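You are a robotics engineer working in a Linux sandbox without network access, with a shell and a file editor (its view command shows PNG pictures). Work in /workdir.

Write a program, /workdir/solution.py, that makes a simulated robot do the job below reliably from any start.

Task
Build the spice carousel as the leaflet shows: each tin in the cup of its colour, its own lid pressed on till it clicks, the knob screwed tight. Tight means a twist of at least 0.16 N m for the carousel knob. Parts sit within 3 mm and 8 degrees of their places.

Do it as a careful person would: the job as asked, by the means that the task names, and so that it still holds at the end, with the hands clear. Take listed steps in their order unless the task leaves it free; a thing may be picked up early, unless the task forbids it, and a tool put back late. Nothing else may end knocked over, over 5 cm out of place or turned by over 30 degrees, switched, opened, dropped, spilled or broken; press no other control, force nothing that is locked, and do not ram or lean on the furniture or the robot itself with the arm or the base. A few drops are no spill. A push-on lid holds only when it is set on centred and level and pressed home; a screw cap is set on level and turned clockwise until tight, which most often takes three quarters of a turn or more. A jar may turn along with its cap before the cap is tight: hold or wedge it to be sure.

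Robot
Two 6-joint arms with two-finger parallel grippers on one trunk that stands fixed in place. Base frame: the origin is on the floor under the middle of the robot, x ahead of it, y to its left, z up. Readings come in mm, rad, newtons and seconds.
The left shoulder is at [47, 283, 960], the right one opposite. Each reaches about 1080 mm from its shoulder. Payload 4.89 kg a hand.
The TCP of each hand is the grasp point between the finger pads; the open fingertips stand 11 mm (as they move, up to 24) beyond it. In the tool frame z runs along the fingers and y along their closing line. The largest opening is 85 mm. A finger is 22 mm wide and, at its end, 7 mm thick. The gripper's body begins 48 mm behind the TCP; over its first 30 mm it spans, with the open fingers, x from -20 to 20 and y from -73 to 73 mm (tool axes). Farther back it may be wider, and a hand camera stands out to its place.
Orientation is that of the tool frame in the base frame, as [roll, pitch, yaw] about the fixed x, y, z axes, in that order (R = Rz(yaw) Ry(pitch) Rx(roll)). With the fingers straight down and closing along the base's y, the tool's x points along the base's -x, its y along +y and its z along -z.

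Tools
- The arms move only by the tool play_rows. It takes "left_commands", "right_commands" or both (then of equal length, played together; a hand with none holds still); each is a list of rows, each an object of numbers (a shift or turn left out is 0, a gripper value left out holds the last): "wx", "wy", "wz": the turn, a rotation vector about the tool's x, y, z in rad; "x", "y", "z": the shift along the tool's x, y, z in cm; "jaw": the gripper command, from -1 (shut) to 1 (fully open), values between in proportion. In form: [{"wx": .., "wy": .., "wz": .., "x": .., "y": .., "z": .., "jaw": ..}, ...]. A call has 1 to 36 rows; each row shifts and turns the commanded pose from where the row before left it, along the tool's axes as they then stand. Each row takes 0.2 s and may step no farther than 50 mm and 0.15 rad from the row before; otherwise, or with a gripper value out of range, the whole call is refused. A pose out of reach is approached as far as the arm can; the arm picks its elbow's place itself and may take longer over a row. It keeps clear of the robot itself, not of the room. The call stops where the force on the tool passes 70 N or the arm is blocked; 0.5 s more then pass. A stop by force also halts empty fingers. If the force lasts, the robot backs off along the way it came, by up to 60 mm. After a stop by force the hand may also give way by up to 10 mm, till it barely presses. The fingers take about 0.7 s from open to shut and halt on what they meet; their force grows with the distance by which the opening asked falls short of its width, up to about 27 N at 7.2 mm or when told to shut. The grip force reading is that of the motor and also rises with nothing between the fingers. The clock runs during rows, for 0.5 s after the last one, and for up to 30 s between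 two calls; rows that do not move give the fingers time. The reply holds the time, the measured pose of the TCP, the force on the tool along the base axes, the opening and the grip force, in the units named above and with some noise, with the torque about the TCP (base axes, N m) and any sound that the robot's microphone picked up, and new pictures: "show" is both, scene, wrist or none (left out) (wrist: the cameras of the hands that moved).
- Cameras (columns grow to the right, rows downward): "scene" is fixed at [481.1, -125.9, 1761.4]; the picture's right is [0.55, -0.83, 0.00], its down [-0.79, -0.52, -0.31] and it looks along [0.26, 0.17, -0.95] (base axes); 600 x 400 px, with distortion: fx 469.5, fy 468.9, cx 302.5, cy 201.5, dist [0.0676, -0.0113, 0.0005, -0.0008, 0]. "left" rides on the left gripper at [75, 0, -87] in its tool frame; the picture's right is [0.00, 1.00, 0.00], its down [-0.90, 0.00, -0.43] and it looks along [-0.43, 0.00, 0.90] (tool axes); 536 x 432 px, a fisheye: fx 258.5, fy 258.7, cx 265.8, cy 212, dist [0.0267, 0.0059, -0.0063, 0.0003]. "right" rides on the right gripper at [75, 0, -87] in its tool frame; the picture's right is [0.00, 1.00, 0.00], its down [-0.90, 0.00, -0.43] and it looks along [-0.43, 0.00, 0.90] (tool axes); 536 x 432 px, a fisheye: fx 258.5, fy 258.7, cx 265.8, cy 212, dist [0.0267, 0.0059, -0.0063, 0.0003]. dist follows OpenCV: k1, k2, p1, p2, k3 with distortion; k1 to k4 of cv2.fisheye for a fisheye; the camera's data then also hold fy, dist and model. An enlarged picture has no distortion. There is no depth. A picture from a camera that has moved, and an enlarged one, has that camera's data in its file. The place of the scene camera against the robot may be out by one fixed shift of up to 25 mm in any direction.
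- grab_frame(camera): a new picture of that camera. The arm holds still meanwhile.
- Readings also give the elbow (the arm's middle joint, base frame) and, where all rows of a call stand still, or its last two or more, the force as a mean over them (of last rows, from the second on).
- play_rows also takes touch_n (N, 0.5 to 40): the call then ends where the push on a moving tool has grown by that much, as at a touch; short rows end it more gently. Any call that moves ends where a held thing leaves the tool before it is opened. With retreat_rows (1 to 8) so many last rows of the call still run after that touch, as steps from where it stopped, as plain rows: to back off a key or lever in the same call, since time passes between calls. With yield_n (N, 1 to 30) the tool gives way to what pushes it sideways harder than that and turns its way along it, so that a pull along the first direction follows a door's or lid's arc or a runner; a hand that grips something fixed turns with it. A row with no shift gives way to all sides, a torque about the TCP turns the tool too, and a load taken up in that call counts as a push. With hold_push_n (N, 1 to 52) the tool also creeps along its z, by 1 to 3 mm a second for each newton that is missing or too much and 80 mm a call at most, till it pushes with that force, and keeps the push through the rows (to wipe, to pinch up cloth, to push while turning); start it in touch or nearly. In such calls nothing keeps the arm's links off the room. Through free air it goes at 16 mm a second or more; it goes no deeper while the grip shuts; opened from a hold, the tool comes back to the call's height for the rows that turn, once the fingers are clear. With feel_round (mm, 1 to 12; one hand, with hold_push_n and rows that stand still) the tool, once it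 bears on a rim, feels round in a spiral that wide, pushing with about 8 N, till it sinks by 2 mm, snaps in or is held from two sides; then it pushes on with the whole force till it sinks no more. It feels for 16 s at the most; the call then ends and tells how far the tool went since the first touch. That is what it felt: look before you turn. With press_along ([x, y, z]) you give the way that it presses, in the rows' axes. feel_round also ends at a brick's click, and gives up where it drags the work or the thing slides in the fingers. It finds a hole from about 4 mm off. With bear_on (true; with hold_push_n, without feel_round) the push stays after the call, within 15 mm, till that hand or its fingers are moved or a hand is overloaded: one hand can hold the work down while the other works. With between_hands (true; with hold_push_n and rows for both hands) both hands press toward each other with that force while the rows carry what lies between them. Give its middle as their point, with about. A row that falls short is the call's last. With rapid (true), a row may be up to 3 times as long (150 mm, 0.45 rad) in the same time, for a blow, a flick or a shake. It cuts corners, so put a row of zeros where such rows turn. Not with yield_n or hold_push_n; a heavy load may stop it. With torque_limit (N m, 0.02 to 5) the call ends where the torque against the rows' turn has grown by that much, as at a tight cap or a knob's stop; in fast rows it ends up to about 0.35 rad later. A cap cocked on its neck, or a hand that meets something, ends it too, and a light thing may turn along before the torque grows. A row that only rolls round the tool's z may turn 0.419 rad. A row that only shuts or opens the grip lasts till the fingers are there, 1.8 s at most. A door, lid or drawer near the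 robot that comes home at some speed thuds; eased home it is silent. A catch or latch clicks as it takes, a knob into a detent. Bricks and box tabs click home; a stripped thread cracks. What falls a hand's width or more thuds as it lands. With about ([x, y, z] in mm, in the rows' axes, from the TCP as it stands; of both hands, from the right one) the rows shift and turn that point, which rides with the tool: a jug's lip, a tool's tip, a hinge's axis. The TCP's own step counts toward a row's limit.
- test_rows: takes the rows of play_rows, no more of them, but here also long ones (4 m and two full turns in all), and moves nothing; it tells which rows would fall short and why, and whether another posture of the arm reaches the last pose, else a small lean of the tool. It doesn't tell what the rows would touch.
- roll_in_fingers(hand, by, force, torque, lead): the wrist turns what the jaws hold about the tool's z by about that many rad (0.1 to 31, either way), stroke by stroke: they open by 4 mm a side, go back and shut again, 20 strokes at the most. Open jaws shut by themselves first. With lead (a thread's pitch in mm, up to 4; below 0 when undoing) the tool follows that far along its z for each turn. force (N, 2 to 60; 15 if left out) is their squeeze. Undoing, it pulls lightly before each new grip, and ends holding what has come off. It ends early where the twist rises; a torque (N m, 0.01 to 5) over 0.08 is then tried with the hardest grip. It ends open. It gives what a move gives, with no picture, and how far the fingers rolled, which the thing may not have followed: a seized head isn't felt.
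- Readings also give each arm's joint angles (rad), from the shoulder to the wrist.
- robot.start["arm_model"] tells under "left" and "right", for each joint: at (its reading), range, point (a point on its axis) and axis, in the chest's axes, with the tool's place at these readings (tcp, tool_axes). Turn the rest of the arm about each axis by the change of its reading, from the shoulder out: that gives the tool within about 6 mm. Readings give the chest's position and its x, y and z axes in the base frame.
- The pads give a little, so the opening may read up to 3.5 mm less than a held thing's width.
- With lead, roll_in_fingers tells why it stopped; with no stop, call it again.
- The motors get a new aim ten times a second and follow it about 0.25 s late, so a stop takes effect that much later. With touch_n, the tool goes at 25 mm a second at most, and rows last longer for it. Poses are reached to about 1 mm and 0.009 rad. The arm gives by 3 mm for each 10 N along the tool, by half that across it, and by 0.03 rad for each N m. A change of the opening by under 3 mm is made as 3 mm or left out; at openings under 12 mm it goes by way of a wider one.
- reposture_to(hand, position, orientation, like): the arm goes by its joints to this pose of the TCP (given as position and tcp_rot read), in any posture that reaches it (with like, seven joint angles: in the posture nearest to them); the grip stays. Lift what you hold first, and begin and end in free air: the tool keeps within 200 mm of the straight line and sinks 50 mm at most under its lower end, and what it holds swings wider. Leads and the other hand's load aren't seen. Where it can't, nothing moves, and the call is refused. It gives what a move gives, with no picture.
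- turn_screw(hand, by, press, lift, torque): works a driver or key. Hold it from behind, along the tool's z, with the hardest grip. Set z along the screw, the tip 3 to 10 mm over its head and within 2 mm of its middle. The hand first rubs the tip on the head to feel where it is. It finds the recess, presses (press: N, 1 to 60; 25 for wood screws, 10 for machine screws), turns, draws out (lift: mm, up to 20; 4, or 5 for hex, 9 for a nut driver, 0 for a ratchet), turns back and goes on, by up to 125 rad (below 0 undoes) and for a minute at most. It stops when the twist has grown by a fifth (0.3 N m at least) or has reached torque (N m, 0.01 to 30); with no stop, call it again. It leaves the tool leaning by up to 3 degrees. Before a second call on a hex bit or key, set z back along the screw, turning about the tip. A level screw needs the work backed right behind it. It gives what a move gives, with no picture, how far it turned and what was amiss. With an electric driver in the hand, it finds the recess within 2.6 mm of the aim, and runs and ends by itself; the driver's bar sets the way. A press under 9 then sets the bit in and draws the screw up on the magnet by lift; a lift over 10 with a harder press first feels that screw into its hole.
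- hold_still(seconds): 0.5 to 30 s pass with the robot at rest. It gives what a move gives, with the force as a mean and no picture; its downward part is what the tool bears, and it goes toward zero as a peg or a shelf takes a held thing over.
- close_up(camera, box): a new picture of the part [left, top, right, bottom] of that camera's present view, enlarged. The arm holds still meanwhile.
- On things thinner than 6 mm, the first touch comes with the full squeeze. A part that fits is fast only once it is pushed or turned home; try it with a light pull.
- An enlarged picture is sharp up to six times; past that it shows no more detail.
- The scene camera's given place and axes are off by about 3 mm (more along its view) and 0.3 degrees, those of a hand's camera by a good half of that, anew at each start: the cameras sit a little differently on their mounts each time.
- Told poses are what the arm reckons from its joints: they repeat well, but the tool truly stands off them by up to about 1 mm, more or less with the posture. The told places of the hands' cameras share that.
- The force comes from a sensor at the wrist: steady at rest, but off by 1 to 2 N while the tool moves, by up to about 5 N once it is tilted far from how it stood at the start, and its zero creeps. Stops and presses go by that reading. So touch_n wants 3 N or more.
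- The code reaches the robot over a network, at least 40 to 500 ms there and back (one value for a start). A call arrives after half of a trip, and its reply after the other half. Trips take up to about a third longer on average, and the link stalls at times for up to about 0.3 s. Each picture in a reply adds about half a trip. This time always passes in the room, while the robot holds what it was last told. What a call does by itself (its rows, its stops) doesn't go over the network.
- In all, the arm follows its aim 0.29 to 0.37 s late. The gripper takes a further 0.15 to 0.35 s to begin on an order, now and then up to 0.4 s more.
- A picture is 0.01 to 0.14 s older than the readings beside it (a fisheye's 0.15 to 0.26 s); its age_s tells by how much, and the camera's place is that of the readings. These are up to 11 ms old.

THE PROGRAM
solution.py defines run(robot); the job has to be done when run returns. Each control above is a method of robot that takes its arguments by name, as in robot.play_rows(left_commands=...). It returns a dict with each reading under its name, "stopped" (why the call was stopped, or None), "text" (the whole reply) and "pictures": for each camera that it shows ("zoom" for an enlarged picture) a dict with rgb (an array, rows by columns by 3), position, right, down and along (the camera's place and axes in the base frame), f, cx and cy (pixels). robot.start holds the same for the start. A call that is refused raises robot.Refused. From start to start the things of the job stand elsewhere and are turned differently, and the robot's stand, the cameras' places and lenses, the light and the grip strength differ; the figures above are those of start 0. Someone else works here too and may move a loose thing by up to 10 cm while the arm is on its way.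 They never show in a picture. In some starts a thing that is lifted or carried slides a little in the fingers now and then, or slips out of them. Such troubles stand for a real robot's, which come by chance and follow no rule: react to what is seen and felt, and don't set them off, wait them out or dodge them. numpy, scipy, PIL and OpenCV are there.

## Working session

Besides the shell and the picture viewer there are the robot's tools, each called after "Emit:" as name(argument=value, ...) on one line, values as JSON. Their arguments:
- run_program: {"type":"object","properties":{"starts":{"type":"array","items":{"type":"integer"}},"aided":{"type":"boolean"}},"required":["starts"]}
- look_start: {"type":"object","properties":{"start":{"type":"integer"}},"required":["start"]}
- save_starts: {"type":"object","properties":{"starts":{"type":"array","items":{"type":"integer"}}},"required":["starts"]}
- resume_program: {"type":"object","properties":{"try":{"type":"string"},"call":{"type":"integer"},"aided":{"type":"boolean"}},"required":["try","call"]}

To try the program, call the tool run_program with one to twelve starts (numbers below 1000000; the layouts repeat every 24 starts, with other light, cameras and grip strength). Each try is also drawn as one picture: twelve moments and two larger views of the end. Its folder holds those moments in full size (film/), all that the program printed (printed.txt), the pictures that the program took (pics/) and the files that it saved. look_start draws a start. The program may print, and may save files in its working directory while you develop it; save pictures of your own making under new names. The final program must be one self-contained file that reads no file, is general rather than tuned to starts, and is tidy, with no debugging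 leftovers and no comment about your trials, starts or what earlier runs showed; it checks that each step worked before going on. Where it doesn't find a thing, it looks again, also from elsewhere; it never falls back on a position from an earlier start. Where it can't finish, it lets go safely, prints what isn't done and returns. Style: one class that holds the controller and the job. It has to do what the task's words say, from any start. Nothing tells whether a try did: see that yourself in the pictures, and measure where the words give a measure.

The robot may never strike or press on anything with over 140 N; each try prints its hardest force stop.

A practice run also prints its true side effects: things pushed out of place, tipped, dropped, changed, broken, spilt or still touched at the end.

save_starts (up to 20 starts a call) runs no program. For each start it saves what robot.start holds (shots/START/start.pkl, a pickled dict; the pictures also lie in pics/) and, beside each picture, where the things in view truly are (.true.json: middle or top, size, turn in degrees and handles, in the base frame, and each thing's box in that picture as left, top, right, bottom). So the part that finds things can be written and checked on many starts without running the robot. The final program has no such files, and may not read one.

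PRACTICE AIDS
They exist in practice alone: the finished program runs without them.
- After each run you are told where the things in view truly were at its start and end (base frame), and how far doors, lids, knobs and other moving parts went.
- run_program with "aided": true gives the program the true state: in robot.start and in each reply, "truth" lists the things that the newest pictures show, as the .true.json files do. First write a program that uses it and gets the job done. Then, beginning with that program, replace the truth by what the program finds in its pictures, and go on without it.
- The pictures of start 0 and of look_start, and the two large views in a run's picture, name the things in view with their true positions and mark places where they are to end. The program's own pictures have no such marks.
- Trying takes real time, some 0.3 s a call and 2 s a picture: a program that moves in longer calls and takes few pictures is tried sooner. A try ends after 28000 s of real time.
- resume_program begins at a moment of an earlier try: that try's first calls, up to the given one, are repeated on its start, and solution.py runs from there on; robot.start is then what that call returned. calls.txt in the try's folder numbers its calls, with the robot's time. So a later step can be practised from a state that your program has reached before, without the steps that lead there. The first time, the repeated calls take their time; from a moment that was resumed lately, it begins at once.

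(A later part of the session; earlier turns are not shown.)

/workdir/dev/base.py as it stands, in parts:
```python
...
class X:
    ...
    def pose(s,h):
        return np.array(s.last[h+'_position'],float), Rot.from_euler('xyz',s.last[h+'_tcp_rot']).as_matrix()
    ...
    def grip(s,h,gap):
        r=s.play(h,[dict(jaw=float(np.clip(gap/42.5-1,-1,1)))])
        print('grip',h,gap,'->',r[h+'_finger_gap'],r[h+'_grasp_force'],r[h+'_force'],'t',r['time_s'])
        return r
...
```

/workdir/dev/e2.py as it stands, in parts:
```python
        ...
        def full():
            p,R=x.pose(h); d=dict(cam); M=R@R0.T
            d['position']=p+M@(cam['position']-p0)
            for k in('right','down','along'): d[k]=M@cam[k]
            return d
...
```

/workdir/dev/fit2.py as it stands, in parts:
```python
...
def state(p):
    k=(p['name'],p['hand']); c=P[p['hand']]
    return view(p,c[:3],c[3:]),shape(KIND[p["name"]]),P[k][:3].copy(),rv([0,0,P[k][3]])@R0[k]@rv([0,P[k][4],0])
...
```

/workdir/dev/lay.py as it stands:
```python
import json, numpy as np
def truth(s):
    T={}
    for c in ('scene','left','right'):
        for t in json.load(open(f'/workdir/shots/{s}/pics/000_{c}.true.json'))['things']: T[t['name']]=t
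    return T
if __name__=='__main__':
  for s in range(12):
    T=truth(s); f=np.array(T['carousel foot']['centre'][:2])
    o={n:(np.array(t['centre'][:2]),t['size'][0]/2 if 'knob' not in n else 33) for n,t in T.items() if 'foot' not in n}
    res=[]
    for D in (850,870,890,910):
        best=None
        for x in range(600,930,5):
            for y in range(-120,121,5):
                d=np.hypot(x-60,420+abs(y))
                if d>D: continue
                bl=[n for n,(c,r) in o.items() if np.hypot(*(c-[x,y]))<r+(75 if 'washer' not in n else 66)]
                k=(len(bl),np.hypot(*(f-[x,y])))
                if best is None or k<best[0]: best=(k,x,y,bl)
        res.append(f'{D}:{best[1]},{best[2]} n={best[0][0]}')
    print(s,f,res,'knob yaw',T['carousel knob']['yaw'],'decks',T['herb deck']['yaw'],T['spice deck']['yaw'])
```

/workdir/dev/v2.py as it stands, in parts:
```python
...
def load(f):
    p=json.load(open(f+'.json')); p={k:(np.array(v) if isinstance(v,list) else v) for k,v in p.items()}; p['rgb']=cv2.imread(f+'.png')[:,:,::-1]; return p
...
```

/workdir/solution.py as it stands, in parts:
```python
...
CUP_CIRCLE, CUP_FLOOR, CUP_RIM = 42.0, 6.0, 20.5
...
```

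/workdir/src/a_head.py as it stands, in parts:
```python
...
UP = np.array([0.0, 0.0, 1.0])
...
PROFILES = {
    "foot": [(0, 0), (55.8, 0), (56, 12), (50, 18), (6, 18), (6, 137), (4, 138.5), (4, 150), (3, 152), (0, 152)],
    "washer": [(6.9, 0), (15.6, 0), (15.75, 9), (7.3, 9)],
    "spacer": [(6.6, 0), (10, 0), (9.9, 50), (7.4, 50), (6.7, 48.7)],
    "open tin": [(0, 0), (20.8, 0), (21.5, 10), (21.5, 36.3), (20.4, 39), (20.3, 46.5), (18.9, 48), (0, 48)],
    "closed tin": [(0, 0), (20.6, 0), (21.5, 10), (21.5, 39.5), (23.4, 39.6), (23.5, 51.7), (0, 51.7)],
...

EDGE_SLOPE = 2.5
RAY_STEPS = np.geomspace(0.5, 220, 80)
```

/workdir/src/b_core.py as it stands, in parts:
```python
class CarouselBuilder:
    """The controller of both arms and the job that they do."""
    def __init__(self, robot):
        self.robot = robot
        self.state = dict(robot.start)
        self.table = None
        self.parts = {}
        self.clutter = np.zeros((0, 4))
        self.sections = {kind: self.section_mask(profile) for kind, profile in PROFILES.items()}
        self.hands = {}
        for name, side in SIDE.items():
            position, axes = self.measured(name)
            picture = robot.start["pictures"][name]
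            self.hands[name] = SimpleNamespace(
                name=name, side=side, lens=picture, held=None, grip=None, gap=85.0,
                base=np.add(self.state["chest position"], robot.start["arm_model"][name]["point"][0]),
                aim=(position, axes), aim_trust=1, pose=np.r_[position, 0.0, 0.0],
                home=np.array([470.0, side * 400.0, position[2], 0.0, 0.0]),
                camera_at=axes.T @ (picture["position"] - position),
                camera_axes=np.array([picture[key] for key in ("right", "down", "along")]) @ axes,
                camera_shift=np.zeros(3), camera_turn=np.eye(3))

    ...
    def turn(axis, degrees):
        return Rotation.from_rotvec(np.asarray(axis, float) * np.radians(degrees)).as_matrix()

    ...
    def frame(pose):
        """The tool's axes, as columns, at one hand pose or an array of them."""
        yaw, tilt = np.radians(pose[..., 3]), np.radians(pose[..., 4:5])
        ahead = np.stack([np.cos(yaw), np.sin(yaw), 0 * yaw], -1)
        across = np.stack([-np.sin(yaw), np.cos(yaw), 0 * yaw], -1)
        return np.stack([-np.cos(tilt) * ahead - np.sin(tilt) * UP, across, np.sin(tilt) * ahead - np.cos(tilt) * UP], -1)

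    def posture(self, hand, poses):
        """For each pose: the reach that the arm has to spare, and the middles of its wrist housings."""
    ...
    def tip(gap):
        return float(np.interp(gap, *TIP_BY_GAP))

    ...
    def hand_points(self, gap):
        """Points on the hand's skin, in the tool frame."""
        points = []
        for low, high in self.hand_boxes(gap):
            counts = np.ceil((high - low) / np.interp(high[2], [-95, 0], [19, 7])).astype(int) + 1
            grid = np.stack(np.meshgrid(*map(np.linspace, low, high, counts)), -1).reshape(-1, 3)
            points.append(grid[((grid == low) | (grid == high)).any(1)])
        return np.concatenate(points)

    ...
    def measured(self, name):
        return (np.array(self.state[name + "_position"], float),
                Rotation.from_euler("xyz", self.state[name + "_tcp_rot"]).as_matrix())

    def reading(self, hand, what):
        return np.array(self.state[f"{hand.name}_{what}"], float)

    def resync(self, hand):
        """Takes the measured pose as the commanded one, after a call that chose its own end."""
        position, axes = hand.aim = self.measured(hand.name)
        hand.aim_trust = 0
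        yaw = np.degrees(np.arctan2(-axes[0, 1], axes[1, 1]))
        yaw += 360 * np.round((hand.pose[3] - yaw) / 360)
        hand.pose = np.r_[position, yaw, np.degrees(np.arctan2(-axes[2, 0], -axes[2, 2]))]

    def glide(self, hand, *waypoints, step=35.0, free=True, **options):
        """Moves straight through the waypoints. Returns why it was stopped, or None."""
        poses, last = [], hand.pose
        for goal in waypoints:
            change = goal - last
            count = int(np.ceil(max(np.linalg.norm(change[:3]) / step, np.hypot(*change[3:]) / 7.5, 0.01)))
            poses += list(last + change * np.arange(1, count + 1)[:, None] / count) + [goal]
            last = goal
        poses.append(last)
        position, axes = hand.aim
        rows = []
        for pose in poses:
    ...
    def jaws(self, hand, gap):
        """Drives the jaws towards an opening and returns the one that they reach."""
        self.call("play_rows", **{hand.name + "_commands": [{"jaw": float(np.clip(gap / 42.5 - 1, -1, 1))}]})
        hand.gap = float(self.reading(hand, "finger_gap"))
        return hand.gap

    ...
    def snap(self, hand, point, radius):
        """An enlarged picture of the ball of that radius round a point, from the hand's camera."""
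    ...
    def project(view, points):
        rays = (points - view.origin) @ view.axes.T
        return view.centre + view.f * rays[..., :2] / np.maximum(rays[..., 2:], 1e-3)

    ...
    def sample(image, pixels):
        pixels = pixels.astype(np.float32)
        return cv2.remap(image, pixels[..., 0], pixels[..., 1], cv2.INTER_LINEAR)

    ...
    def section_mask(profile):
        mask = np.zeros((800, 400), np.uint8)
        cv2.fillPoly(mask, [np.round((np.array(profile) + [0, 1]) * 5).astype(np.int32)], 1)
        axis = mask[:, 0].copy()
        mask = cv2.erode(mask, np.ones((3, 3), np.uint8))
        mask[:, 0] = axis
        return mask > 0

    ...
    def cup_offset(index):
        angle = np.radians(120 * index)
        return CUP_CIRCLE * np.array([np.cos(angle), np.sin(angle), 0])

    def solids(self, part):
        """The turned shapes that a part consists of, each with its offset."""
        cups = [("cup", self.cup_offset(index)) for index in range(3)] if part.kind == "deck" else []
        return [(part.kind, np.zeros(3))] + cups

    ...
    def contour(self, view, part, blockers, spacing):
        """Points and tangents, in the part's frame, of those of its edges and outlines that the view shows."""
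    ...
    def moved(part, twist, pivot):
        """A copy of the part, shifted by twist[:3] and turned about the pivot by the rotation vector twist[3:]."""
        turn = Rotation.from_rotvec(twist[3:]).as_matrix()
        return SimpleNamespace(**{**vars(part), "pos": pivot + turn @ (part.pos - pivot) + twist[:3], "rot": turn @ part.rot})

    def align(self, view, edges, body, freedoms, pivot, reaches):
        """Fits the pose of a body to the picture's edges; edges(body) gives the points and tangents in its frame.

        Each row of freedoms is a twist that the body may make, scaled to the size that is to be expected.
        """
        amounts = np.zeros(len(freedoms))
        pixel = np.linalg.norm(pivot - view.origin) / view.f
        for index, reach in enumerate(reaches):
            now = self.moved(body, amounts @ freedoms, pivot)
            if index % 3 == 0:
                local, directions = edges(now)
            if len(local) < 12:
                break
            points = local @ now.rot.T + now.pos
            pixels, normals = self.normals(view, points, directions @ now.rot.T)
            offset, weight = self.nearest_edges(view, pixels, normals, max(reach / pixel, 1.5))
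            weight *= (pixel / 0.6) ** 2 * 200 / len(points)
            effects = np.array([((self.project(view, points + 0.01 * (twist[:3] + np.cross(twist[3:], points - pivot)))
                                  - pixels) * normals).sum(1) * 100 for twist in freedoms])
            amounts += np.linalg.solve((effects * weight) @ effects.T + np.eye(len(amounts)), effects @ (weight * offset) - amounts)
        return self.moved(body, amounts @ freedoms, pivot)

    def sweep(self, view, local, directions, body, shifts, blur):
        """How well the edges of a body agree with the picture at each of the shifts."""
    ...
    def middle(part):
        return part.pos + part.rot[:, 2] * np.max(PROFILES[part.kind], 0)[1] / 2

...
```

View /workdir/pics/m.png

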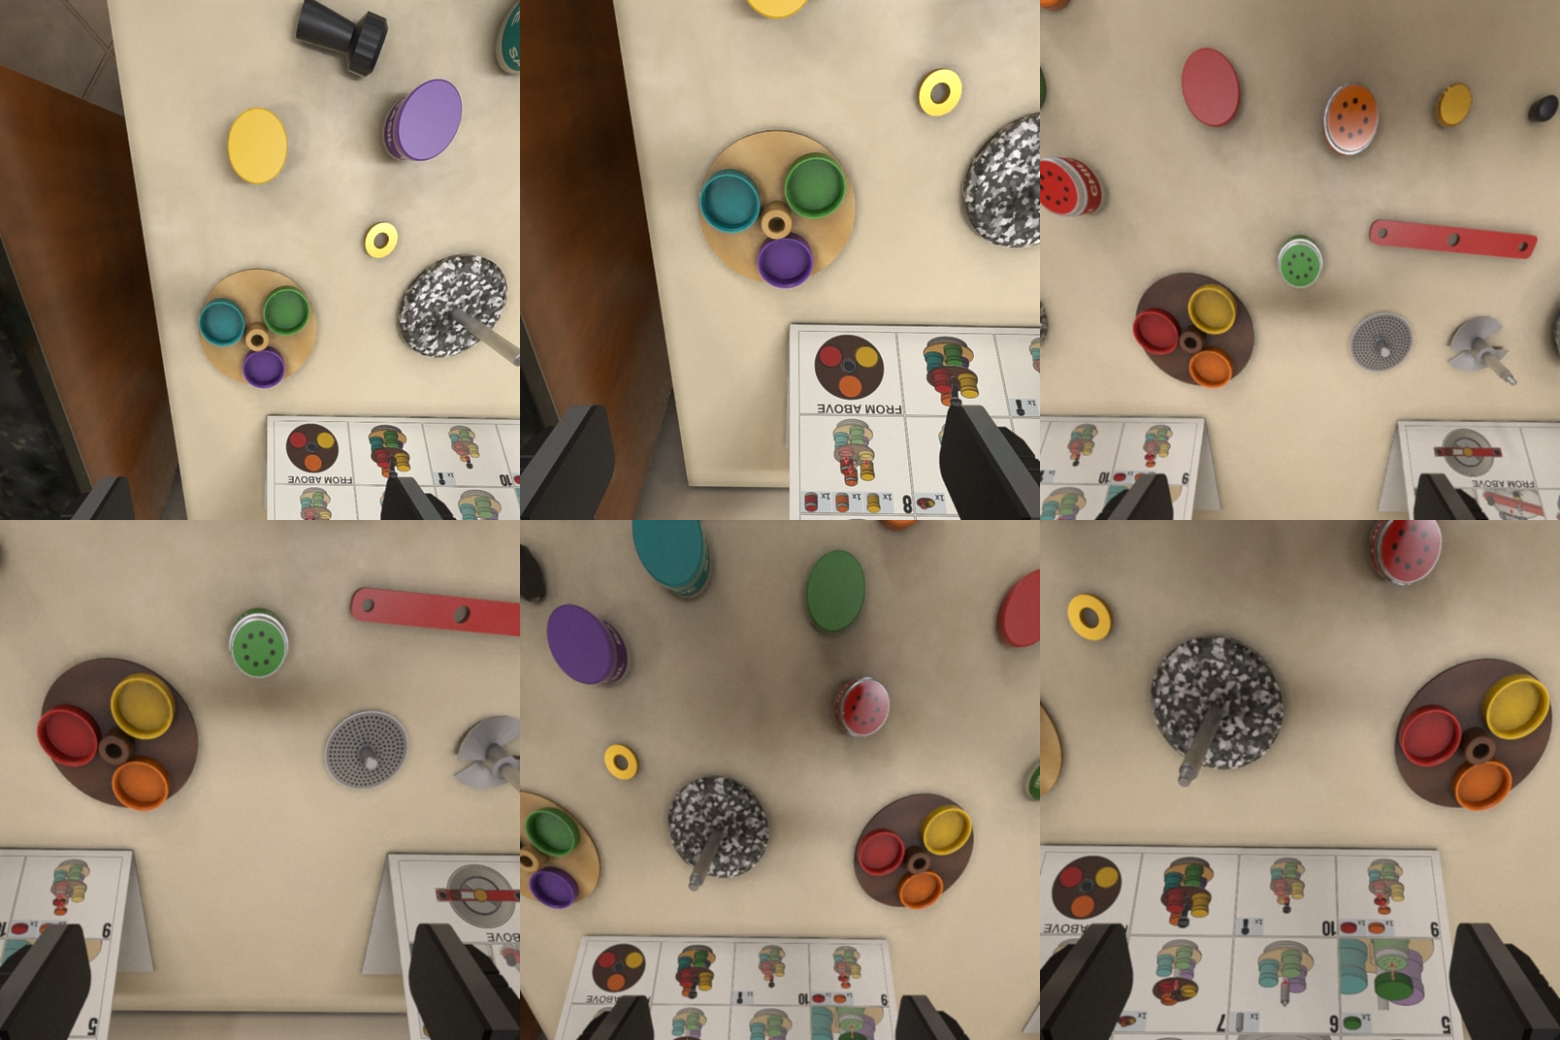

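```bash
cd /workdir && python3 - <<'E'
import pickle
s=pickle.load(open('shots/0/start.pkl','rb'))
print(s.keys()); print(s['arm_model']['left']['range']); print(s['arm_model']['left']['at'])
E
cat runs/007_start0/calls.txt | cut -c1-200; cat runs/007_start0/printed.txt | cut -c1-300 | tail -20
python3 - <<'E'
import re
p='/workdir/src/b_core.py'; s=open(p).read()
s=s.replace("counts = np.ceil((high - low) / np.interp(high[2], [-95, 0], [19, 7])).astype(int) + 1","counts = 2 * np.ceil((high - low) / np.interp(high[2], [-95, 0], [42, 16])).astype(int) + 1")
open(p,'w').write(s)
p='/workdir/src/a_head.py'; s=open(p).read()
s=s.replace("EDGE_SLOPE = 2.5",'''# Each deck's cups, counter-clockwise from above; cups of the same index stand opposite each other.
DECKS = {"herb deck": ("purple", "green", "teal"), "spice deck": ("red", "orange", "yellow")}
OPEN_TINS = ("green", "orange", "red")
# Heights over the table at which the parts on the post come to rest.
LEVELS = {"foot": 0.0, "washer": 18.0, "herb deck": 27.0, "spacer": 57.0, "spice deck": 107.0, "knob": 137.0}
POST_TOP, LID_SEAT = 152.0, 39.0

# For a standing part: its width between the pads, the height of the fingertips over its underside,
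# and how much of that depth of grip may be given up to a tilt.
GRIPS = {"foot": (12.0, 98.0, 8.0), "washer": (31.5, 1.0, 2.0), "deck": (26.0, 21.5, 2.0), "spacer": (20.0, 33.0, 5.0),
         "open tin": (43.0, 20.0, 5.0), "closed tin": (47.0, 33.0, 5.0), "lid": (47.0, 1.5, 2.0), "knob": (32.0, 42.0, 4.0)}
# For a lying part: where along its axis it is taken.
LYING_GRIPS = {"knob": 53.0, "spacer": 38.0, "open tin": 29.0, "closed tin": 45.0}
TILTS = (0, 8, -8, 16, -16, 24, -24, 30, -30, 35, -35, 40, -40, 45, -45)
OPEN_BY, RELEASE_BY = 24.0, 16.0
LOOSE_HEIGHT, HEADROOM = 52.0, 18.0

EDGE_SLOPE = 2.5''')
open(p,'w').write(s)
E
cat > src/d_plan.py <<'E'

    # ---- planning ----

    @staticmethod
    def standing(part):
        return part.rot[2, 2] > 0.9

    def holder(self, part):
        return next((hand for hand in self.hands.values() if hand.held is part), None)

    def others(self, part):
        return [other for other in self.parts.values() if other.name != part.name]

    def columns(self, parts):
        """The parts and the clutter as upright cylinders (x, y, radius, top)."""
        columns = list(self.clutter)
        for part in parts:
            for kind, offset in self.solids(part):
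                profile = np.array(PROFILES[kind])
                if self.standing(part):
                    rings = [(r, z) for r, z in profile if not ((profile[:, 0] > r - 0.5) & (profile[:, 1] > z + 0.5)).any()]
                else:
                    rings = [(profile[:, 0].max(), z) for z in np.linspace(0.15, 0.85, 4) * profile[:, 1].max()]
                for radius, height in rings:
                    x, y, z = part.pos + part.rot @ (offset + UP * height)
                    columns.append((x, y, radius, z + radius * np.hypot(*part.rot[:2, 2])))
        return np.array(columns).reshape(-1, 4)

    def clearance(self, poses, gap, columns):
        """How far the hand stays from the table and the columns at each pose; the fingertips may come down close."""
        local = self.hand_points(gap)
        points = poses[:, None, :3] + local @ self.frame(poses).transpose(0, 2, 1)
        heights = points[..., 2] + 12 * (local[:, 2] > self.tip(gap) - 20)
        room = heights.min(1) - self.table
        for x, y, radius, top in columns[np.hypot(*(columns[:, :2] - poses[:, :2].mean(0)).T) < columns[:, 2] + 230]:
            low = heights.min(0) < top + 25
            aside = np.hypot(points[:, low, 0] - x, points[:, low, 1] - y) - radius
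            room = np.minimum(room, np.maximum(aside, heights[:, low] - top).min(1, initial=25))
        return room

    def level(self, poses, local, columns):
        """The least heights at which points in the tool frame pass safely over everything."""
        points = local @ self.frame(poses).transpose(0, 2, 1)
        level = self.table + LOOSE_HEIGHT - points[..., 2].min(1)
        for x, y, radius, top in columns[columns[:, 3] > self.table + LOOSE_HEIGHT]:
            over = np.hypot(points[..., 0] + poses[:, :1] - x, points[..., 1] + poses[:, 1:2] - y) < radius + 28
            level = np.maximum(level, np.where(over, top - points[..., 2], 0).max(1))
        return level + HEADROOM

    def swept_points(self, gap, part=None, grip=None):
        """Points of the hand and of the part that it holds, in the tool frame."""
        points = [self.hand_points(gap)]
        if part is not None:
            ring = np.exp(2j * np.pi * np.arange(16) / 16)
            points += [np.c_[r * ring.real, r * ring.imag, z + 0 * ring.real] @ grip[1].T + grip[0]
                       for radius, z in PROFILES[part.kind] for r in (radius, radius / 2)]
        return np.concatenate(points)

    def route(self, hand, start, goal, local, columns):
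        """Waypoints from above one pose to above another, bent towards the arm where its reach asks for it."""
        change = abs(goal - start)
        count = int(max(np.hypot(*change[:2]) / 30, change[3] / 7, change[4] / 7)) + 2
        for bend in (0, 40, 80, 130, 190):
            poses = np.linspace(start, goal, count)
            inward = hand.base[:2] - poses[:, :2]
            swell = bend * np.sin(np.linspace(0, np.pi, count))[:, None]
            poses[:, :2] += swell * inward / np.linalg.norm(inward, axis=1, keepdims=True)
            need = np.maximum(self.level(poses, local, columns), poses[:, 2])
            need = np.max([need, np.r_[need[1:], 0], np.r_[0, need[:-1]]], 0)
            poses[:, 2] = np.minimum(np.maximum.accumulate(need), np.maximum.accumulate(need[::-1])[::-1])
            if self.posture(hand, poses)[0].min() > 3:
                return poses
        return None

    def pose_costs(self, hand, poses, gap, columns, rise):
        """A cost for working at each pose and rising from it: infinite without the reach or the room."""
        spare, housings = self.posture(hand, poses)
        spare = np.minimum(spare, self.posture(hand, poses + [0, 0, rise, 0, 0])[0])
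        aside = np.linalg.norm(housings[:, :, None, :2] - columns[:, :2], axis=-1) - columns[:, 2]
        apart = np.maximum(aside, housings[:, :, None, 2] - columns[:, 3]).min((1, 2), initial=np.inf)
        usable = (spare > 10) & (np.minimum(apart, housings[..., 2].min(1) - self.table) > 85)
        room = np.full(len(poses), -1.0)
        if usable.any():
            room[usable] = self.clearance(poses[usable], gap, columns)
        out = poses[:, :2] - hand.base[:2]
        twist = abs(poses[:, 3] - np.degrees(np.arctan2(out[:, 1], out[:, 0])))
        costs = np.maximum(12 - room, 0) ** 2 / 4 + np.maximum(40 - spare, 0) ** 2 / 100 + (twist / 90) ** 2
        return np.where(room > 2.5, costs, np.inf)

    def grasp_poses(self, part, yaws, tilt):
        """The hand poses that take a part at these yaws."""
        width, low, slack = GRIPS[part.kind]
        sine, cosine = abs(np.sin(np.radians(tilt))), np.cos(np.radians(tilt))
        if self.standing(part):
            corner = np.clip(11 - slack / max(sine, 0.01), 0, 8)
            anchor, depth = part.pos + UP * (low + (11 - corner) * sine), 0
        else:
            anchor, corner = part.pos + part.rot[:, 2] * LYING_GRIPS[part.kind], 3 * sine
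            depth = min((anchor[2] - self.table - 2 - (11 - corner) * sine) / cosine, 12)
        poses = np.c_[np.zeros((len(yaws), 3)), yaws, np.full(len(yaws), tilt)]
        poses[:, :3] = anchor - self.frame(poses) @ [np.sign(tilt) * corner, 0, self.tip(width) - depth]
        return poses

    def grasp_yaws(self, part):
        """Groups of yaws for taking a part; within a group the part lies alike in the hand."""
        if self.standing(part):
            return [np.arange(-220.0, 221, 10)]
        heading = np.degrees(np.arctan2(part.rot[1, 2], part.rot[0, 2]))
        return [heading + np.array([-360.0, 0, 360]), heading + np.array([-180.0, 180])]

    def seat_poses(self, grip, seat, yaws):
        """The hand poses that stand the held part upright on a seat."""
        axis = grip[1][:, 2]
        poses = np.c_[np.zeros((len(yaws), 3)), yaws, np.full(len(yaws), np.degrees(np.arctan2(-axis[0], -axis[2])))]
        poses[:, :3] = seat - self.frame(poses) @ grip[0]
        return poses

    def grip_at(self, pose, part):
        axes = self.frame(pose)
        return axes.T @ (part.pos - pose[:3]), axes.T @ part.rot

    @staticmethod
    def spin(rot):
        return np.degrees(np.arctan2(rot[1, 0], rot[0, 0]))

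    def plan(self, part, seat, rise, spin=None, tilts=TILTS):
        """Chooses the hand, the grasp and the yaw for standing a part on a seat that is entered from rise above it."""
        width = GRIPS[part.kind][0]
        around, rest = self.columns(self.parts.values()), self.columns(self.others(part))
        yaws = np.arange(-220.0, 221, 10)
        options = []
        for hand in self.hands.values():
            for tilt in tilts:
                base_cost = (tilt / 18) ** 2 + max(-hand.side * part.pos[1], 0) / 25 + 2 * (hand is not self.active)
                if sum(option[0] < base_cost for option in options) >= 6:
                    continue
                for group in self.grasp_yaws(part):
                    grasps = self.grasp_poses(part, group, tilt)
                    taking = self.pose_costs(hand, grasps, width + OPEN_BY, around, 85)
                    if np.isinf(taking.min()):
                        continue
                    seats = self.seat_poses(self.grip_at(grasps[0], part), seat, yaws)
                    if abs(seats[0, 4]) > 62:
                        continue
                    turns = yaws - group[:, None]
                    costs = base_cost + taking[:, None] + self.pose_costs(hand, seats, width + RELEASE_BY, rest, rise + 40)
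                    costs += abs(turns) / 90 + (max(abs(seats[0, 4]) - 45, 0) / 8) ** 2
                    if spin is not None:
                        costs[abs((self.spin(part.rot) + turns - spin + 180) % 360 - 180) > 5] = np.inf
                    for index in np.argsort(costs, axis=None)[:3]:
                        row, column = np.unravel_index(index, costs.shape)
                        options.append((costs[row, column], hand, grasps[row], seats[column]))
        for cost, hand, grasp, goal in sorted(options, key=lambda option: option[0]):
            local = self.swept_points(width, part, self.grip_at(grasp, part))
            if np.isfinite(cost) and self.route(hand, grasp, goal, local, rest) is not None:
                return SimpleNamespace(hand=hand, grasp=grasp, goal=goal, cost=cost)
        return None
E
sed -i 's/        self.table = None/        self.table = None\n        self.active = None/' src/b_core.py
```

```text
dict_keys(['stopped', 'text', 'time_s', 'left_position', 'left_tcp_rot', 'left_force', 'left_wrist_torque', 'left_finger_gap', 'left_grasp_force', 'left_joint angles', 'left_elbow', 'right_position', 'right_tcp_rot', 'right_force', 'right_wrist_torque', 'right_finger_gap', 'right_grasp_force', 'right_joint angles', 'right_elbow', 'chest position', 'chest axes', 'pictures', 'arm_model'])
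[[-2.96706, 2.96706], [-1.65806, 1.95477], [0.0, 0.0], [0.03491, 2.86234], [-1.15192, 4.76475], [-2.96706, 2.96706], [-3.05433, 3.05433]]
[0.09076, -0.04154, 0.0, 1.89874, 1.85616, 1.57027, 0.09076]
1 2.5 s play_rows
2 2.8 s close_up
3 3.5 s close_up
4 3.8 s close_up
5 6.9 s play_rows
6 9.7 s play_rows
7 10.0 s close_up
8 10.6 s close_up
9 11.1 s close_up
10 13.8 s play_rows
11 14.0 s close_up
12 14.4 s close_up
right 0.87 [-1.14  1.24  2.73] [ 0.02 -0.21 -0.12]
left 0.94 [-0.27  2.28 -1.58] [-0.15 -0.05 -0.12]
```

```bash
cd /workdir && python3 - <<'E'
p='/workdir/src/b_core.py'; s=open(p).read()
old=s[s.index("        poses, last = [], hand.pose\n"):s.index("        position, axes = hand.aim\n")]
new='''        poses, last, way = [], hand.pose, np.zeros(5)
        for goal in waypoints:
            change = goal - last
            size = max(np.linalg.norm(change[:3]) / step, np.hypot(*change[3:]) / 7.5)
            if size < 0.002:
                continue
            if poses and way @ change < 0.6 * np.linalg.norm(way) * np.linalg.norm(change):
                poses.append(last)
            poses += list(np.linspace(last, goal, int(np.ceil(size)) + 1)[1:])
            last, way = goal, change
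        poses.append(last)
'''
s=s.replace(old,new)
s=s.replace('''        return self.moved(body, amounts @ freedoms, pivot)

    def sweep''','''        return self.moved(body, amounts @ freedoms, pivot)

    def sweep''')
open(p,'w').write(s)
E
cat > src/e_handle.py <<'E'

    # ---- moving and looking ----

    def travel(self, hand, goal):
        """Goes up, over and down to a pose, after sending the other arm out of the way."""
        if self.active not in (None, hand):
            self.travel(self.active, self.active.home)
        self.active = hand
        route = self.route(hand, hand.pose, goal, self.swept_points(hand.gap, hand.held, hand.grip), self.obstacles(hand))
        if route is None:
            raise RuntimeError(f"the {hand.name} arm has no way to its goal")
        self.move(hand, *route, goal, step=45.0)

    def move(self, hand, *waypoints, **options):
        """A move that nothing should stop, and in which nothing should be lost."""
        stopped = self.glide(hand, *waypoints, **options)
        self.check_hold(hand)
        if stopped:
            raise RuntimeError(f"the {hand.name} hand was stopped: {stopped}")

    def obstacles(self, hand):
        return self.columns(part for part in self.parts.values() if part is not hand.held)

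    def above(self, hand, pose):
        """The pose raised to a safe height."""
        local = self.swept_points(hand.gap, hand.held, hand.grip)
        return np.r_[pose[:2], max(self.level(pose[None], local, self.obstacles(hand))[0], pose[2]), pose[3:]]

    def check_hold(self, hand):
        """Updates the pose of the held part, and raises if it has left the fingers."""
        part = hand.held
        if part is None:
            return
        position, axes = self.measured(hand.name)
        part.pos, part.rot = position + axes @ hand.grip[0], axes @ hand.grip[1]
        if self.reading(hand, "finger_gap") < 0.6 * hand.gap:
            hand.held = None
            raise RuntimeError(f"the {part.name} slipped out of the fingers")

    def note_grip(self, hand):
        position, axes = self.measured(hand.name)
        hand.grip = (axes.T @ (hand.held.pos - position), axes.T @ hand.held.rot)

    def freedoms(self, part, shift, lift):
        """The twists by which a resting part may differ from its supposed pose."""
        spin = 0.1 * (part.kind == "deck" or not self.standing(part))
        return np.diag([shift, shift, lift, 0, 0, spin])

    def sight(self, hand, part, search, lift=0.6):
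        """Looks at a resting part and fits it."""
        size = np.max(PROFILES[part.kind], 0)
        view = self.snap(hand, self.middle(part), np.hypot(size[0], size[1] / 2) + search + 4)
        freedoms = self.freedoms(part, search / 2, lift)
        turns = UP * np.radians([0, -5, 5, -10, 10] if freedoms[5, 5] else [0])[:, None]
        return self.fit(view, part, freedoms, search, self.others(part), turns)

    def sight_in_hand(self, hand):
        """Looks at the held part and corrects the record of how it lies in the fingers."""
        part = hand.held
        position, axes = self.measured(hand.name)
        size = np.max(PROFILES[part.kind], 0)
        view = self.snap(hand, self.middle(part), np.hypot(size[0], size[1] / 2) + 10)
        x, y, z = axes.T
        none = np.zeros(3)
        freedoms = np.array([[*3 * x, *none], [*3 * z, *none], [*0.4 * y, *none], [*none, *0.05 * y], [*none, *0.005 * x],
                             [*none, *0.03 * (part.kind == "deck") * part.rot[:, 2]]])
        turns = y * np.radians([0, -4, 4, -8, 8])[:, None]
        found = self.fit(view, part, freedoms, 7, (), turns, position + z * (self.tip(hand.gap) - 5))
        if found.score > 0.45:
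            part.pos, part.rot = found.pos, found.rot
            self.note_grip(hand)
        return found

    # ---- taking and setting down ----

    def take(self, part, seat, rise, spin=None, tilts=TILTS):
        """Picks a part up in a way that suits its seat, and returns the plan."""
        width = GRIPS[part.kind][0]
        for _ in range(4):
            plan = self.plan(part, seat, rise, spin, tilts)
            if plan is None:
                raise RuntimeError(f"there is no way to take the {part.name}")
            hand, planned = plan.hand, part.pos
            self.jaws(hand, width + OPEN_BY)
            self.travel(hand, self.above(hand, plan.grasp))
            self.locate(hand, part)
            if np.linalg.norm(part.pos - planned) < 5:
                break
        else:
            raise RuntimeError(f"the {part.name} is not where it was seen")
        yaws = np.concatenate(self.grasp_yaws(part))
        grasp = self.grasp_poses(part, [yaws[abs(yaws - plan.grasp[3]).argmin()]], plan.grasp[4])[0]
        self.move(hand, np.r_[grasp[:2], hand.pose[2], grasp[3:]])
        self.move(hand, grasp + [0, 0, 3, 0, 0], step=5.0, touch_n=6.0)
        self.move(hand, grasp)
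        if abs(self.jaws(hand, 0) - width + 1.5) > 4:
            self.jaws(hand, width + OPEN_BY)
            raise RuntimeError(f"the fingers missed the {part.name}")
        hand.held = part
        self.note_grip(hand)
        hand.grip[0][1] -= (hand.grip[0] + hand.grip[1][:, 2] * np.max(PROFILES[part.kind], 0)[1] / 2)[1]
        self.move(hand, grasp + [0, 0, 12, 0, 0], step=6.0)
        return plan

    def lower(self, hand, pose, force=5.0, beyond=2.5):
        """Lowers the held part until it bears. Returns how far above the pose that was."""
        if not self.glide(hand, pose + [0, 0, 4, 0, 0], step=5.0, free=False, touch_n=force):
            self.glide(hand, pose - [0, 0, beyond, 0, 0], step=1.3, free=False, touch_n=force)
        self.check_hold(hand)
        return self.measured(hand.name)[0][2] - pose[2]

    def let_go(self, hand):
        part, hand.held = hand.held, None
        self.jaws(hand, GRIPS[part.kind][0] + RELEASE_BY)
        self.move(hand, self.above(hand, hand.pose), step=25.0)

    def look_beside(self, hand, goal):
        """Carries the held part to a pose beside its goal, from which the camera sees the seat."""
        offset = (np.max(PROFILES[hand.held.kind], 0)[0] + 32) * np.r_[self.frame(goal)[:, 1], 0, 0]
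        top = self.above(hand, goal)
        poses = np.array([self.above(hand, top + offset), self.above(hand, top - offset)])
        self.travel(hand, poses[self.posture(hand, poses)[0].argmax()])
E
cat > src/f_job.py <<'E'

    # ---- the job ----

    def seat(self, part):
        """Where the underside of a part belongs."""
        if part.name in LEVELS:
            return np.r_[self.parts["foot"].pos[:2], self.table + LEVELS[part.name]]
        support = self.support(part)
        if part.kind == "lid":
            return support.pos + UP * LID_SEAT
        return support.pos + support.rot @ self.cup_offset(DECKS[support.name].index(part.colour)) + UP * CUP_FLOOR

    def support(self, part):
        """The part that shows where this one belongs."""
        if part.kind == "lid":
            return self.parts[part.colour + " tin"]
        if part.name in LEVELS:
            return self.parts[{"washer": "foot", "herb deck": "foot", "knob": "spice deck"}.get(part.name, "herb deck")]
        return self.parts[next(deck for deck, colours in DECKS.items() if part.colour in colours)]

    def rise(self, part):
        """How far above its seat a part first meets the carousel."""
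        return POST_TOP - LEVELS[part.name] if part.name in LEVELS else 14.0

    def wanted_spin(self, part):
        return self.spin(self.parts["herb deck"].rot) + 180 if part.name == "spice deck" else None

    def update_support(self, hand, part):
        """Looks at what the part goes on, and moves the record of the carousel along with it."""
        support = self.support(part)
        found = self.sight(hand, support, 9)
        if found.score < 0.3:
            raise RuntimeError(f"the {support.name} is not where it was left")
        if support.name in LEVELS:
            self.parts["foot"].pos[:2], support.rot = found.pos[:2], found.rot
            for other in self.parts.values():
                if other.seated:
                    other.pos = self.seat(other)
        else:
            support.pos = found.pos

    def bring(self, part, tilts=TILTS):
        """Takes a part and holds it just over its seat. Returns the hand and the pose that seats it."""
        plan = self.take(part, self.seat(part), self.rise(part), self.wanted_spin(part), tilts)
        hand = plan.hand
        self.look_beside(hand, plan.goal)
        self.update_support(hand, part)
        yaw = plan.goal[3]
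        for _ in range(2):
            self.sight_in_hand(hand)
            if self.wanted_spin(part) is not None:
                yaw = hand.pose[3] + (self.wanted_spin(part) - self.spin(part.rot) + 180) % 360 - 180
            goal = self.seat_poses(hand.grip, self.seat(part), [yaw])[0]
            self.move(hand, np.r_[goal[:2], hand.pose[2], goal[3:]], goal + [0, 0, self.rise(part) + 7, 0, 0])
        return hand, goal

    def fit_on(self, part):
        """Sets a part on the post or into its cup."""
        hand, goal = self.bring(part)
        short = self.lower(hand, goal)
        if short > 2.5:
            raise RuntimeError(f"the {part.name} stopped {short:.0f} mm short of its seat")
        self.let_go(hand)
        part.seated = True
        self.verify(hand, part)

    def verify(self, hand, part):
        part.pos = self.seat(part)
        found = self.sight(hand, part, 5, 1.5)
        return found

    def press_lid(self, lid):
        hand, goal = self.bring(lid)
        self.lower(hand, goal)
        for force in (8, 8, 8, 8):
            self.glide(hand, hand.pose - [0, 0, 8, 0, 0], step=1.0, free=False, touch_n=force)
            if "click" in self.state["text"]:
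                break
        self.let_go(hand)
        tin = self.support(lid)
        del self.parts[lid.name]
        tin.kind = "closed tin"
        self.verify(hand, tin)

    def set_on_table(self, part, spot):
        plan = self.take(part, spot, 60)
        hand = plan.hand
        self.travel(hand, self.above(hand, plan.goal))
        self.sight_in_hand(hand)
        goal = self.seat_poses(hand.grip, spot, plan.goal[3:4])[0]
        self.move(hand, np.r_[goal[:2], hand.pose[2], goal[3:]], goal + [0, 0, 12, 0, 0])
        self.lower(hand, goal)
        self.let_go(hand)
        self.locate(hand, part)

    def place_foot(self, foot):
        self.set_on_table(foot, self.free_spot(foot))
        foot.seated = True

    def steps(self):
        steps = [(self.place_foot, "foot")]
        for below, deck in (("washer", "herb deck"), ("spacer", "spice deck")):
            steps += [(self.fit_on, name) for name in (below, deck, *(colour + " tin" for colour in DECKS[deck]))]
            steps += [(self.press_lid, colour + " lid") for colour in DECKS[deck] if colour in OPEN_TINS]
        return steps
E
cat > dev/hook.py <<'E'


# ======== dev hook ========
import pickle, os, json, time
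NAMES={'carousel foot':('foot','foot'),'thrust washer':('washer','washer'),'spacer tube':('spacer','spacer'),'herb deck':('herb deck','deck'),'spice deck':('spice deck','deck'),
 'thyme tin':('green tin','open tin'),'sage tin':('teal tin','closed tin'),'basil tin':('purple tin','closed tin'),'chili tin':('red tin','open tin'),'annatto tin':('orange tin','open tin'),
 'mustard tin':('yellow tin','closed tin'),'green tin lid':('green lid','lid'),'red tin lid':('red lid','lid'),'orange tin lid':('orange lid','lid'),'carousel knob':('knob','knob')}
class Spy:
    def __init__(s,robot,b=None):
        s.r=robot; s.start=robot.start; s.Refused=robot.Refused; s.n=0; s.f=open('log.txt','w',buffering=1); s.truth={}; s.note(robot.start)
    def note(s,r):
        t=r.get('truth') or []
        if isinstance(t,dict): t=t.get('things',[])
        for x in t: s.truth[NAMES.get(x['name'],(x['name'],))[0]]=x
    def log(s,*a): print(*a,file=s.f)
    def __getattr__(s,name):
        def f(**k):
            r=getattr(s.r,name)(**k); s.n+=1; s.note(r)
            if name!='close_up':
                h=k.get('hand') or ('left' if 'left_commands' in k else 'right')
                rows=k.get(h+'_commands',[])
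                o={a:b for a,b in k.items() if 'commands' not in a}
                snd=[l for l in r['text'].split('\n') if not l.startswith(('left_','right_','time_s','chest','truth'))]
                s.log(f"  #{s.n} {r.get('time_s')} {name[:4]} {h[0]} n={len(rows)} {o or ''} p={r.get(h+'_position')} F={r.get(h+'_force')} T={r.get(h+'_wrist_torque')} gap={r.get(h+'_finger_gap')} {r['stopped'] or ''} | {' '.join(snd)[:400]}")
            return r
        return f
class Dev(CarouselBuilder):
    pic=0
    def fit(self,view,part,*a,**k):
        q=super().fit(view,part,*a,**k)
        if getattr(self,'quiet',0): return q
        t=self.robot.truth.get(part.name); held=self.holder(self.parts.get(part.name,part))
        Dev.pic+=1
        self.robot.log(f"  fit {self.robot.n} {part.name}{' (held)' if held else ''} d={(q.pos-part.pos).round(1)} rot={np.degrees(Rotation.from_matrix(q.rot@part.rot.T).as_rotvec()).round(1)} sc={q.score:.2f} n={q.edge_count} mid={self.middle(q).round(1)}", f"true={t['centre']} tilt={t['tilt']}" if t else '')
        im=np.ascontiguousarray(view.rgb[...,::-1]); blockers=list(a[2]) if len(a)>2 else []
        pts,_=self.contour(view,q,blockers,2.0)
        for u in self.project(view,pts@q.rot.T+q.pos): cv2.circle(im,tuple(np.round(u).astype(int).tolist()),1,(255,0,255),-1)
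        cv2.putText(im,f"{self.robot.n} {part.name} {q.score:.2f}",(4,22),0,.7,(255,255,0),2)
        cv2.imwrite(f"f{self.robot.n:03d}_{Dev.pic:03d}.jpg",im)
        return q
    def plan(self,part,*a,**k):
        t=time.process_time(); p=super().plan(part,*a,**k)
        self.robot.log('  plan',part.name,p and (p.hand.name,p.grasp.round(0).tolist(),p.goal.round(0).tolist(),round(p.cost,1)),round(time.process_time()-t,1))
        return p
    def save(self,tag):
        d={k:v for k,v in vars(self).items() if k not in('robot','sections')}; d['state']={k:v for k,v in d['state'].items() if k not in('pictures',)}
        pickle.dump((d,self.robot.n,self.robot.truth),open(f'ck_{tag}.pkl','wb')); self.robot.log(f'== ck {tag} call {self.robot.n}')
    @classmethod
    def load(cls,robot,path):
        b=cls.__new__(cls); d,n,tr=pickle.load(open(path,'rb')); vars(b).update(d); b.robot=robot; robot.n=n; robot.truth=tr
        b.sections={kind:b.section_mask(p) for kind,p in PROFILES.items()}; return b
def true_parts(b,T):
    b.table=740.; cl=[]
    for n,t in T.items():
        kinds={v[0]:v[1] for v in NAMES.values()}
        if n not in kinds: cl.append((*t['centre'][:2],t['size'][0]/2,t['foot_top_z'][1])); continue
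        p=SimpleNamespace(name=n,kind=kinds[n],colour=n.split()[0],pos=np.array([*t['centre'][:2],740.]),rot=np.eye(3),seated=False)
        if p.kind=='deck': p.rot=b.turn(UP,t['yaw']+DECK_YAW[n])
        if n=='knob':
            p.rot=b.turn(UP,t['yaw']+KNOB_YAW)@b.turn([0,1,0],83); p.pos=np.array(t['centre'],float)-32*p.rot[:,2]
        b.parts[n]=p
    b.clutter=np.array(cl).reshape(-1,4)
E
python3 - <<'E'
import sys; sys.path[:0]=['dev','.']
from lay import *
from solution import *
import pickle
# relation of the told yaw to the cups and to the knob's axis
for s in (0,2,3,5):
    T=truth(s); d=pickle.load(open(f'runs/007_start{s}/survey.pkl','rb')); V=d['views']
    for n in ('herb deck','spice deck','carousel knob'):
        c=np.array(T[n]['centre'])
        v=min(V,key=lambda v:np.abs(CarouselBuilder.project(v,c)-268).max())
        r=42 if 'deck' in n else 21
        a=np.radians(T[n]['yaw']+np.arange(0,360,30))
        P=np.c_[c[0]+r*np.cos(a),c[1]+r*np.sin(a),0*a+750]
        col=CarouselBuilder.sample(v.rgb,CarouselBuilder.project(v,P)[None])[0]
        if 'deck' in n: print(s,n,T[n]['yaw'],[(30*i,col[i].tolist()) for i in range(1,12,2)])
        else: print(s,n,T[n]['yaw'],[int(x) for x in col.mean(1)])
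E
```

```text
0 herb deck -139.0 [(30, [57, 120, 121]), (90, [185, 151, 102]), (150, [103, 69, 134]), (210, [179, 143, 95]), (270, [82, 129, 71]), (330, [186, 153, 103])]
0 spice deck -70.0 [(30, [92, 64, 52]), (90, [196, 102, 42]), (150, [93, 70, 59]), (210, [166, 131, 47]), (270, [89, 67, 58]), (330, [148, 48, 45])]
0 carousel knob -107.0 [61, 64, 155, 157, 135, 44, 61, 60, 164, 0, 0, 43]
2 herb deck -76.0 [(30, [35, 97, 92]), (90, [153, 118, 72]), (150, [82, 52, 98]), (210, [157, 120, 72]), (270, [63, 100, 47]), (330, [154, 118, 72])]
2 spice deck -76.0 [(30, [91, 65, 49]), (90, [193, 97, 32]), (150, [97, 70, 54]), (210, [203, 160, 42]), (270, [95, 70, 56]), (330, [158, 48, 41])]
2 carousel knob 36.0 [80, 115, 139, 147, 127, 44, 81, 30, 130, 136, 131, 72]
3 herb deck -76.0 [(30, [39, 119, 118]), (90, [169, 141, 90]), (150, [93, 63, 126]), (210, [171, 142, 90]), (270, [71, 122, 62]), (330, [172, 146, 94])]
3 spice deck -61.0 [(30, [67, 46, 35]), (90, [149, 77, 26]), (150, [76, 57, 46]), (210, [151, 123, 36]), (270, [72, 55, 43]), (330, [119, 37, 33])]
3 carousel knob 47.0 [67, 60, 159, 167, 146, 56, 100, 36, 148, 150, 153, 86]
5 herb deck 131.0 [(30, [46, 111, 104]), (90, [167, 135, 84]), (150, [83, 54, 100]), (210, [152, 118, 69]), (270, [63, 107, 44]), (330, [157, 125, 75])]
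5 spice deck -76.0 [(30, [82, 57, 43]), (90, [182, 92, 29]), (150, [90, 65, 49]), (210, [185, 146, 32]), (270, [93, 68, 53]), (330, [147, 46, 39])]
5 carousel knob 154.0 [87, 89, 143, 139, 123, 38, 62, 37, 99, 132, 136, 93]
```

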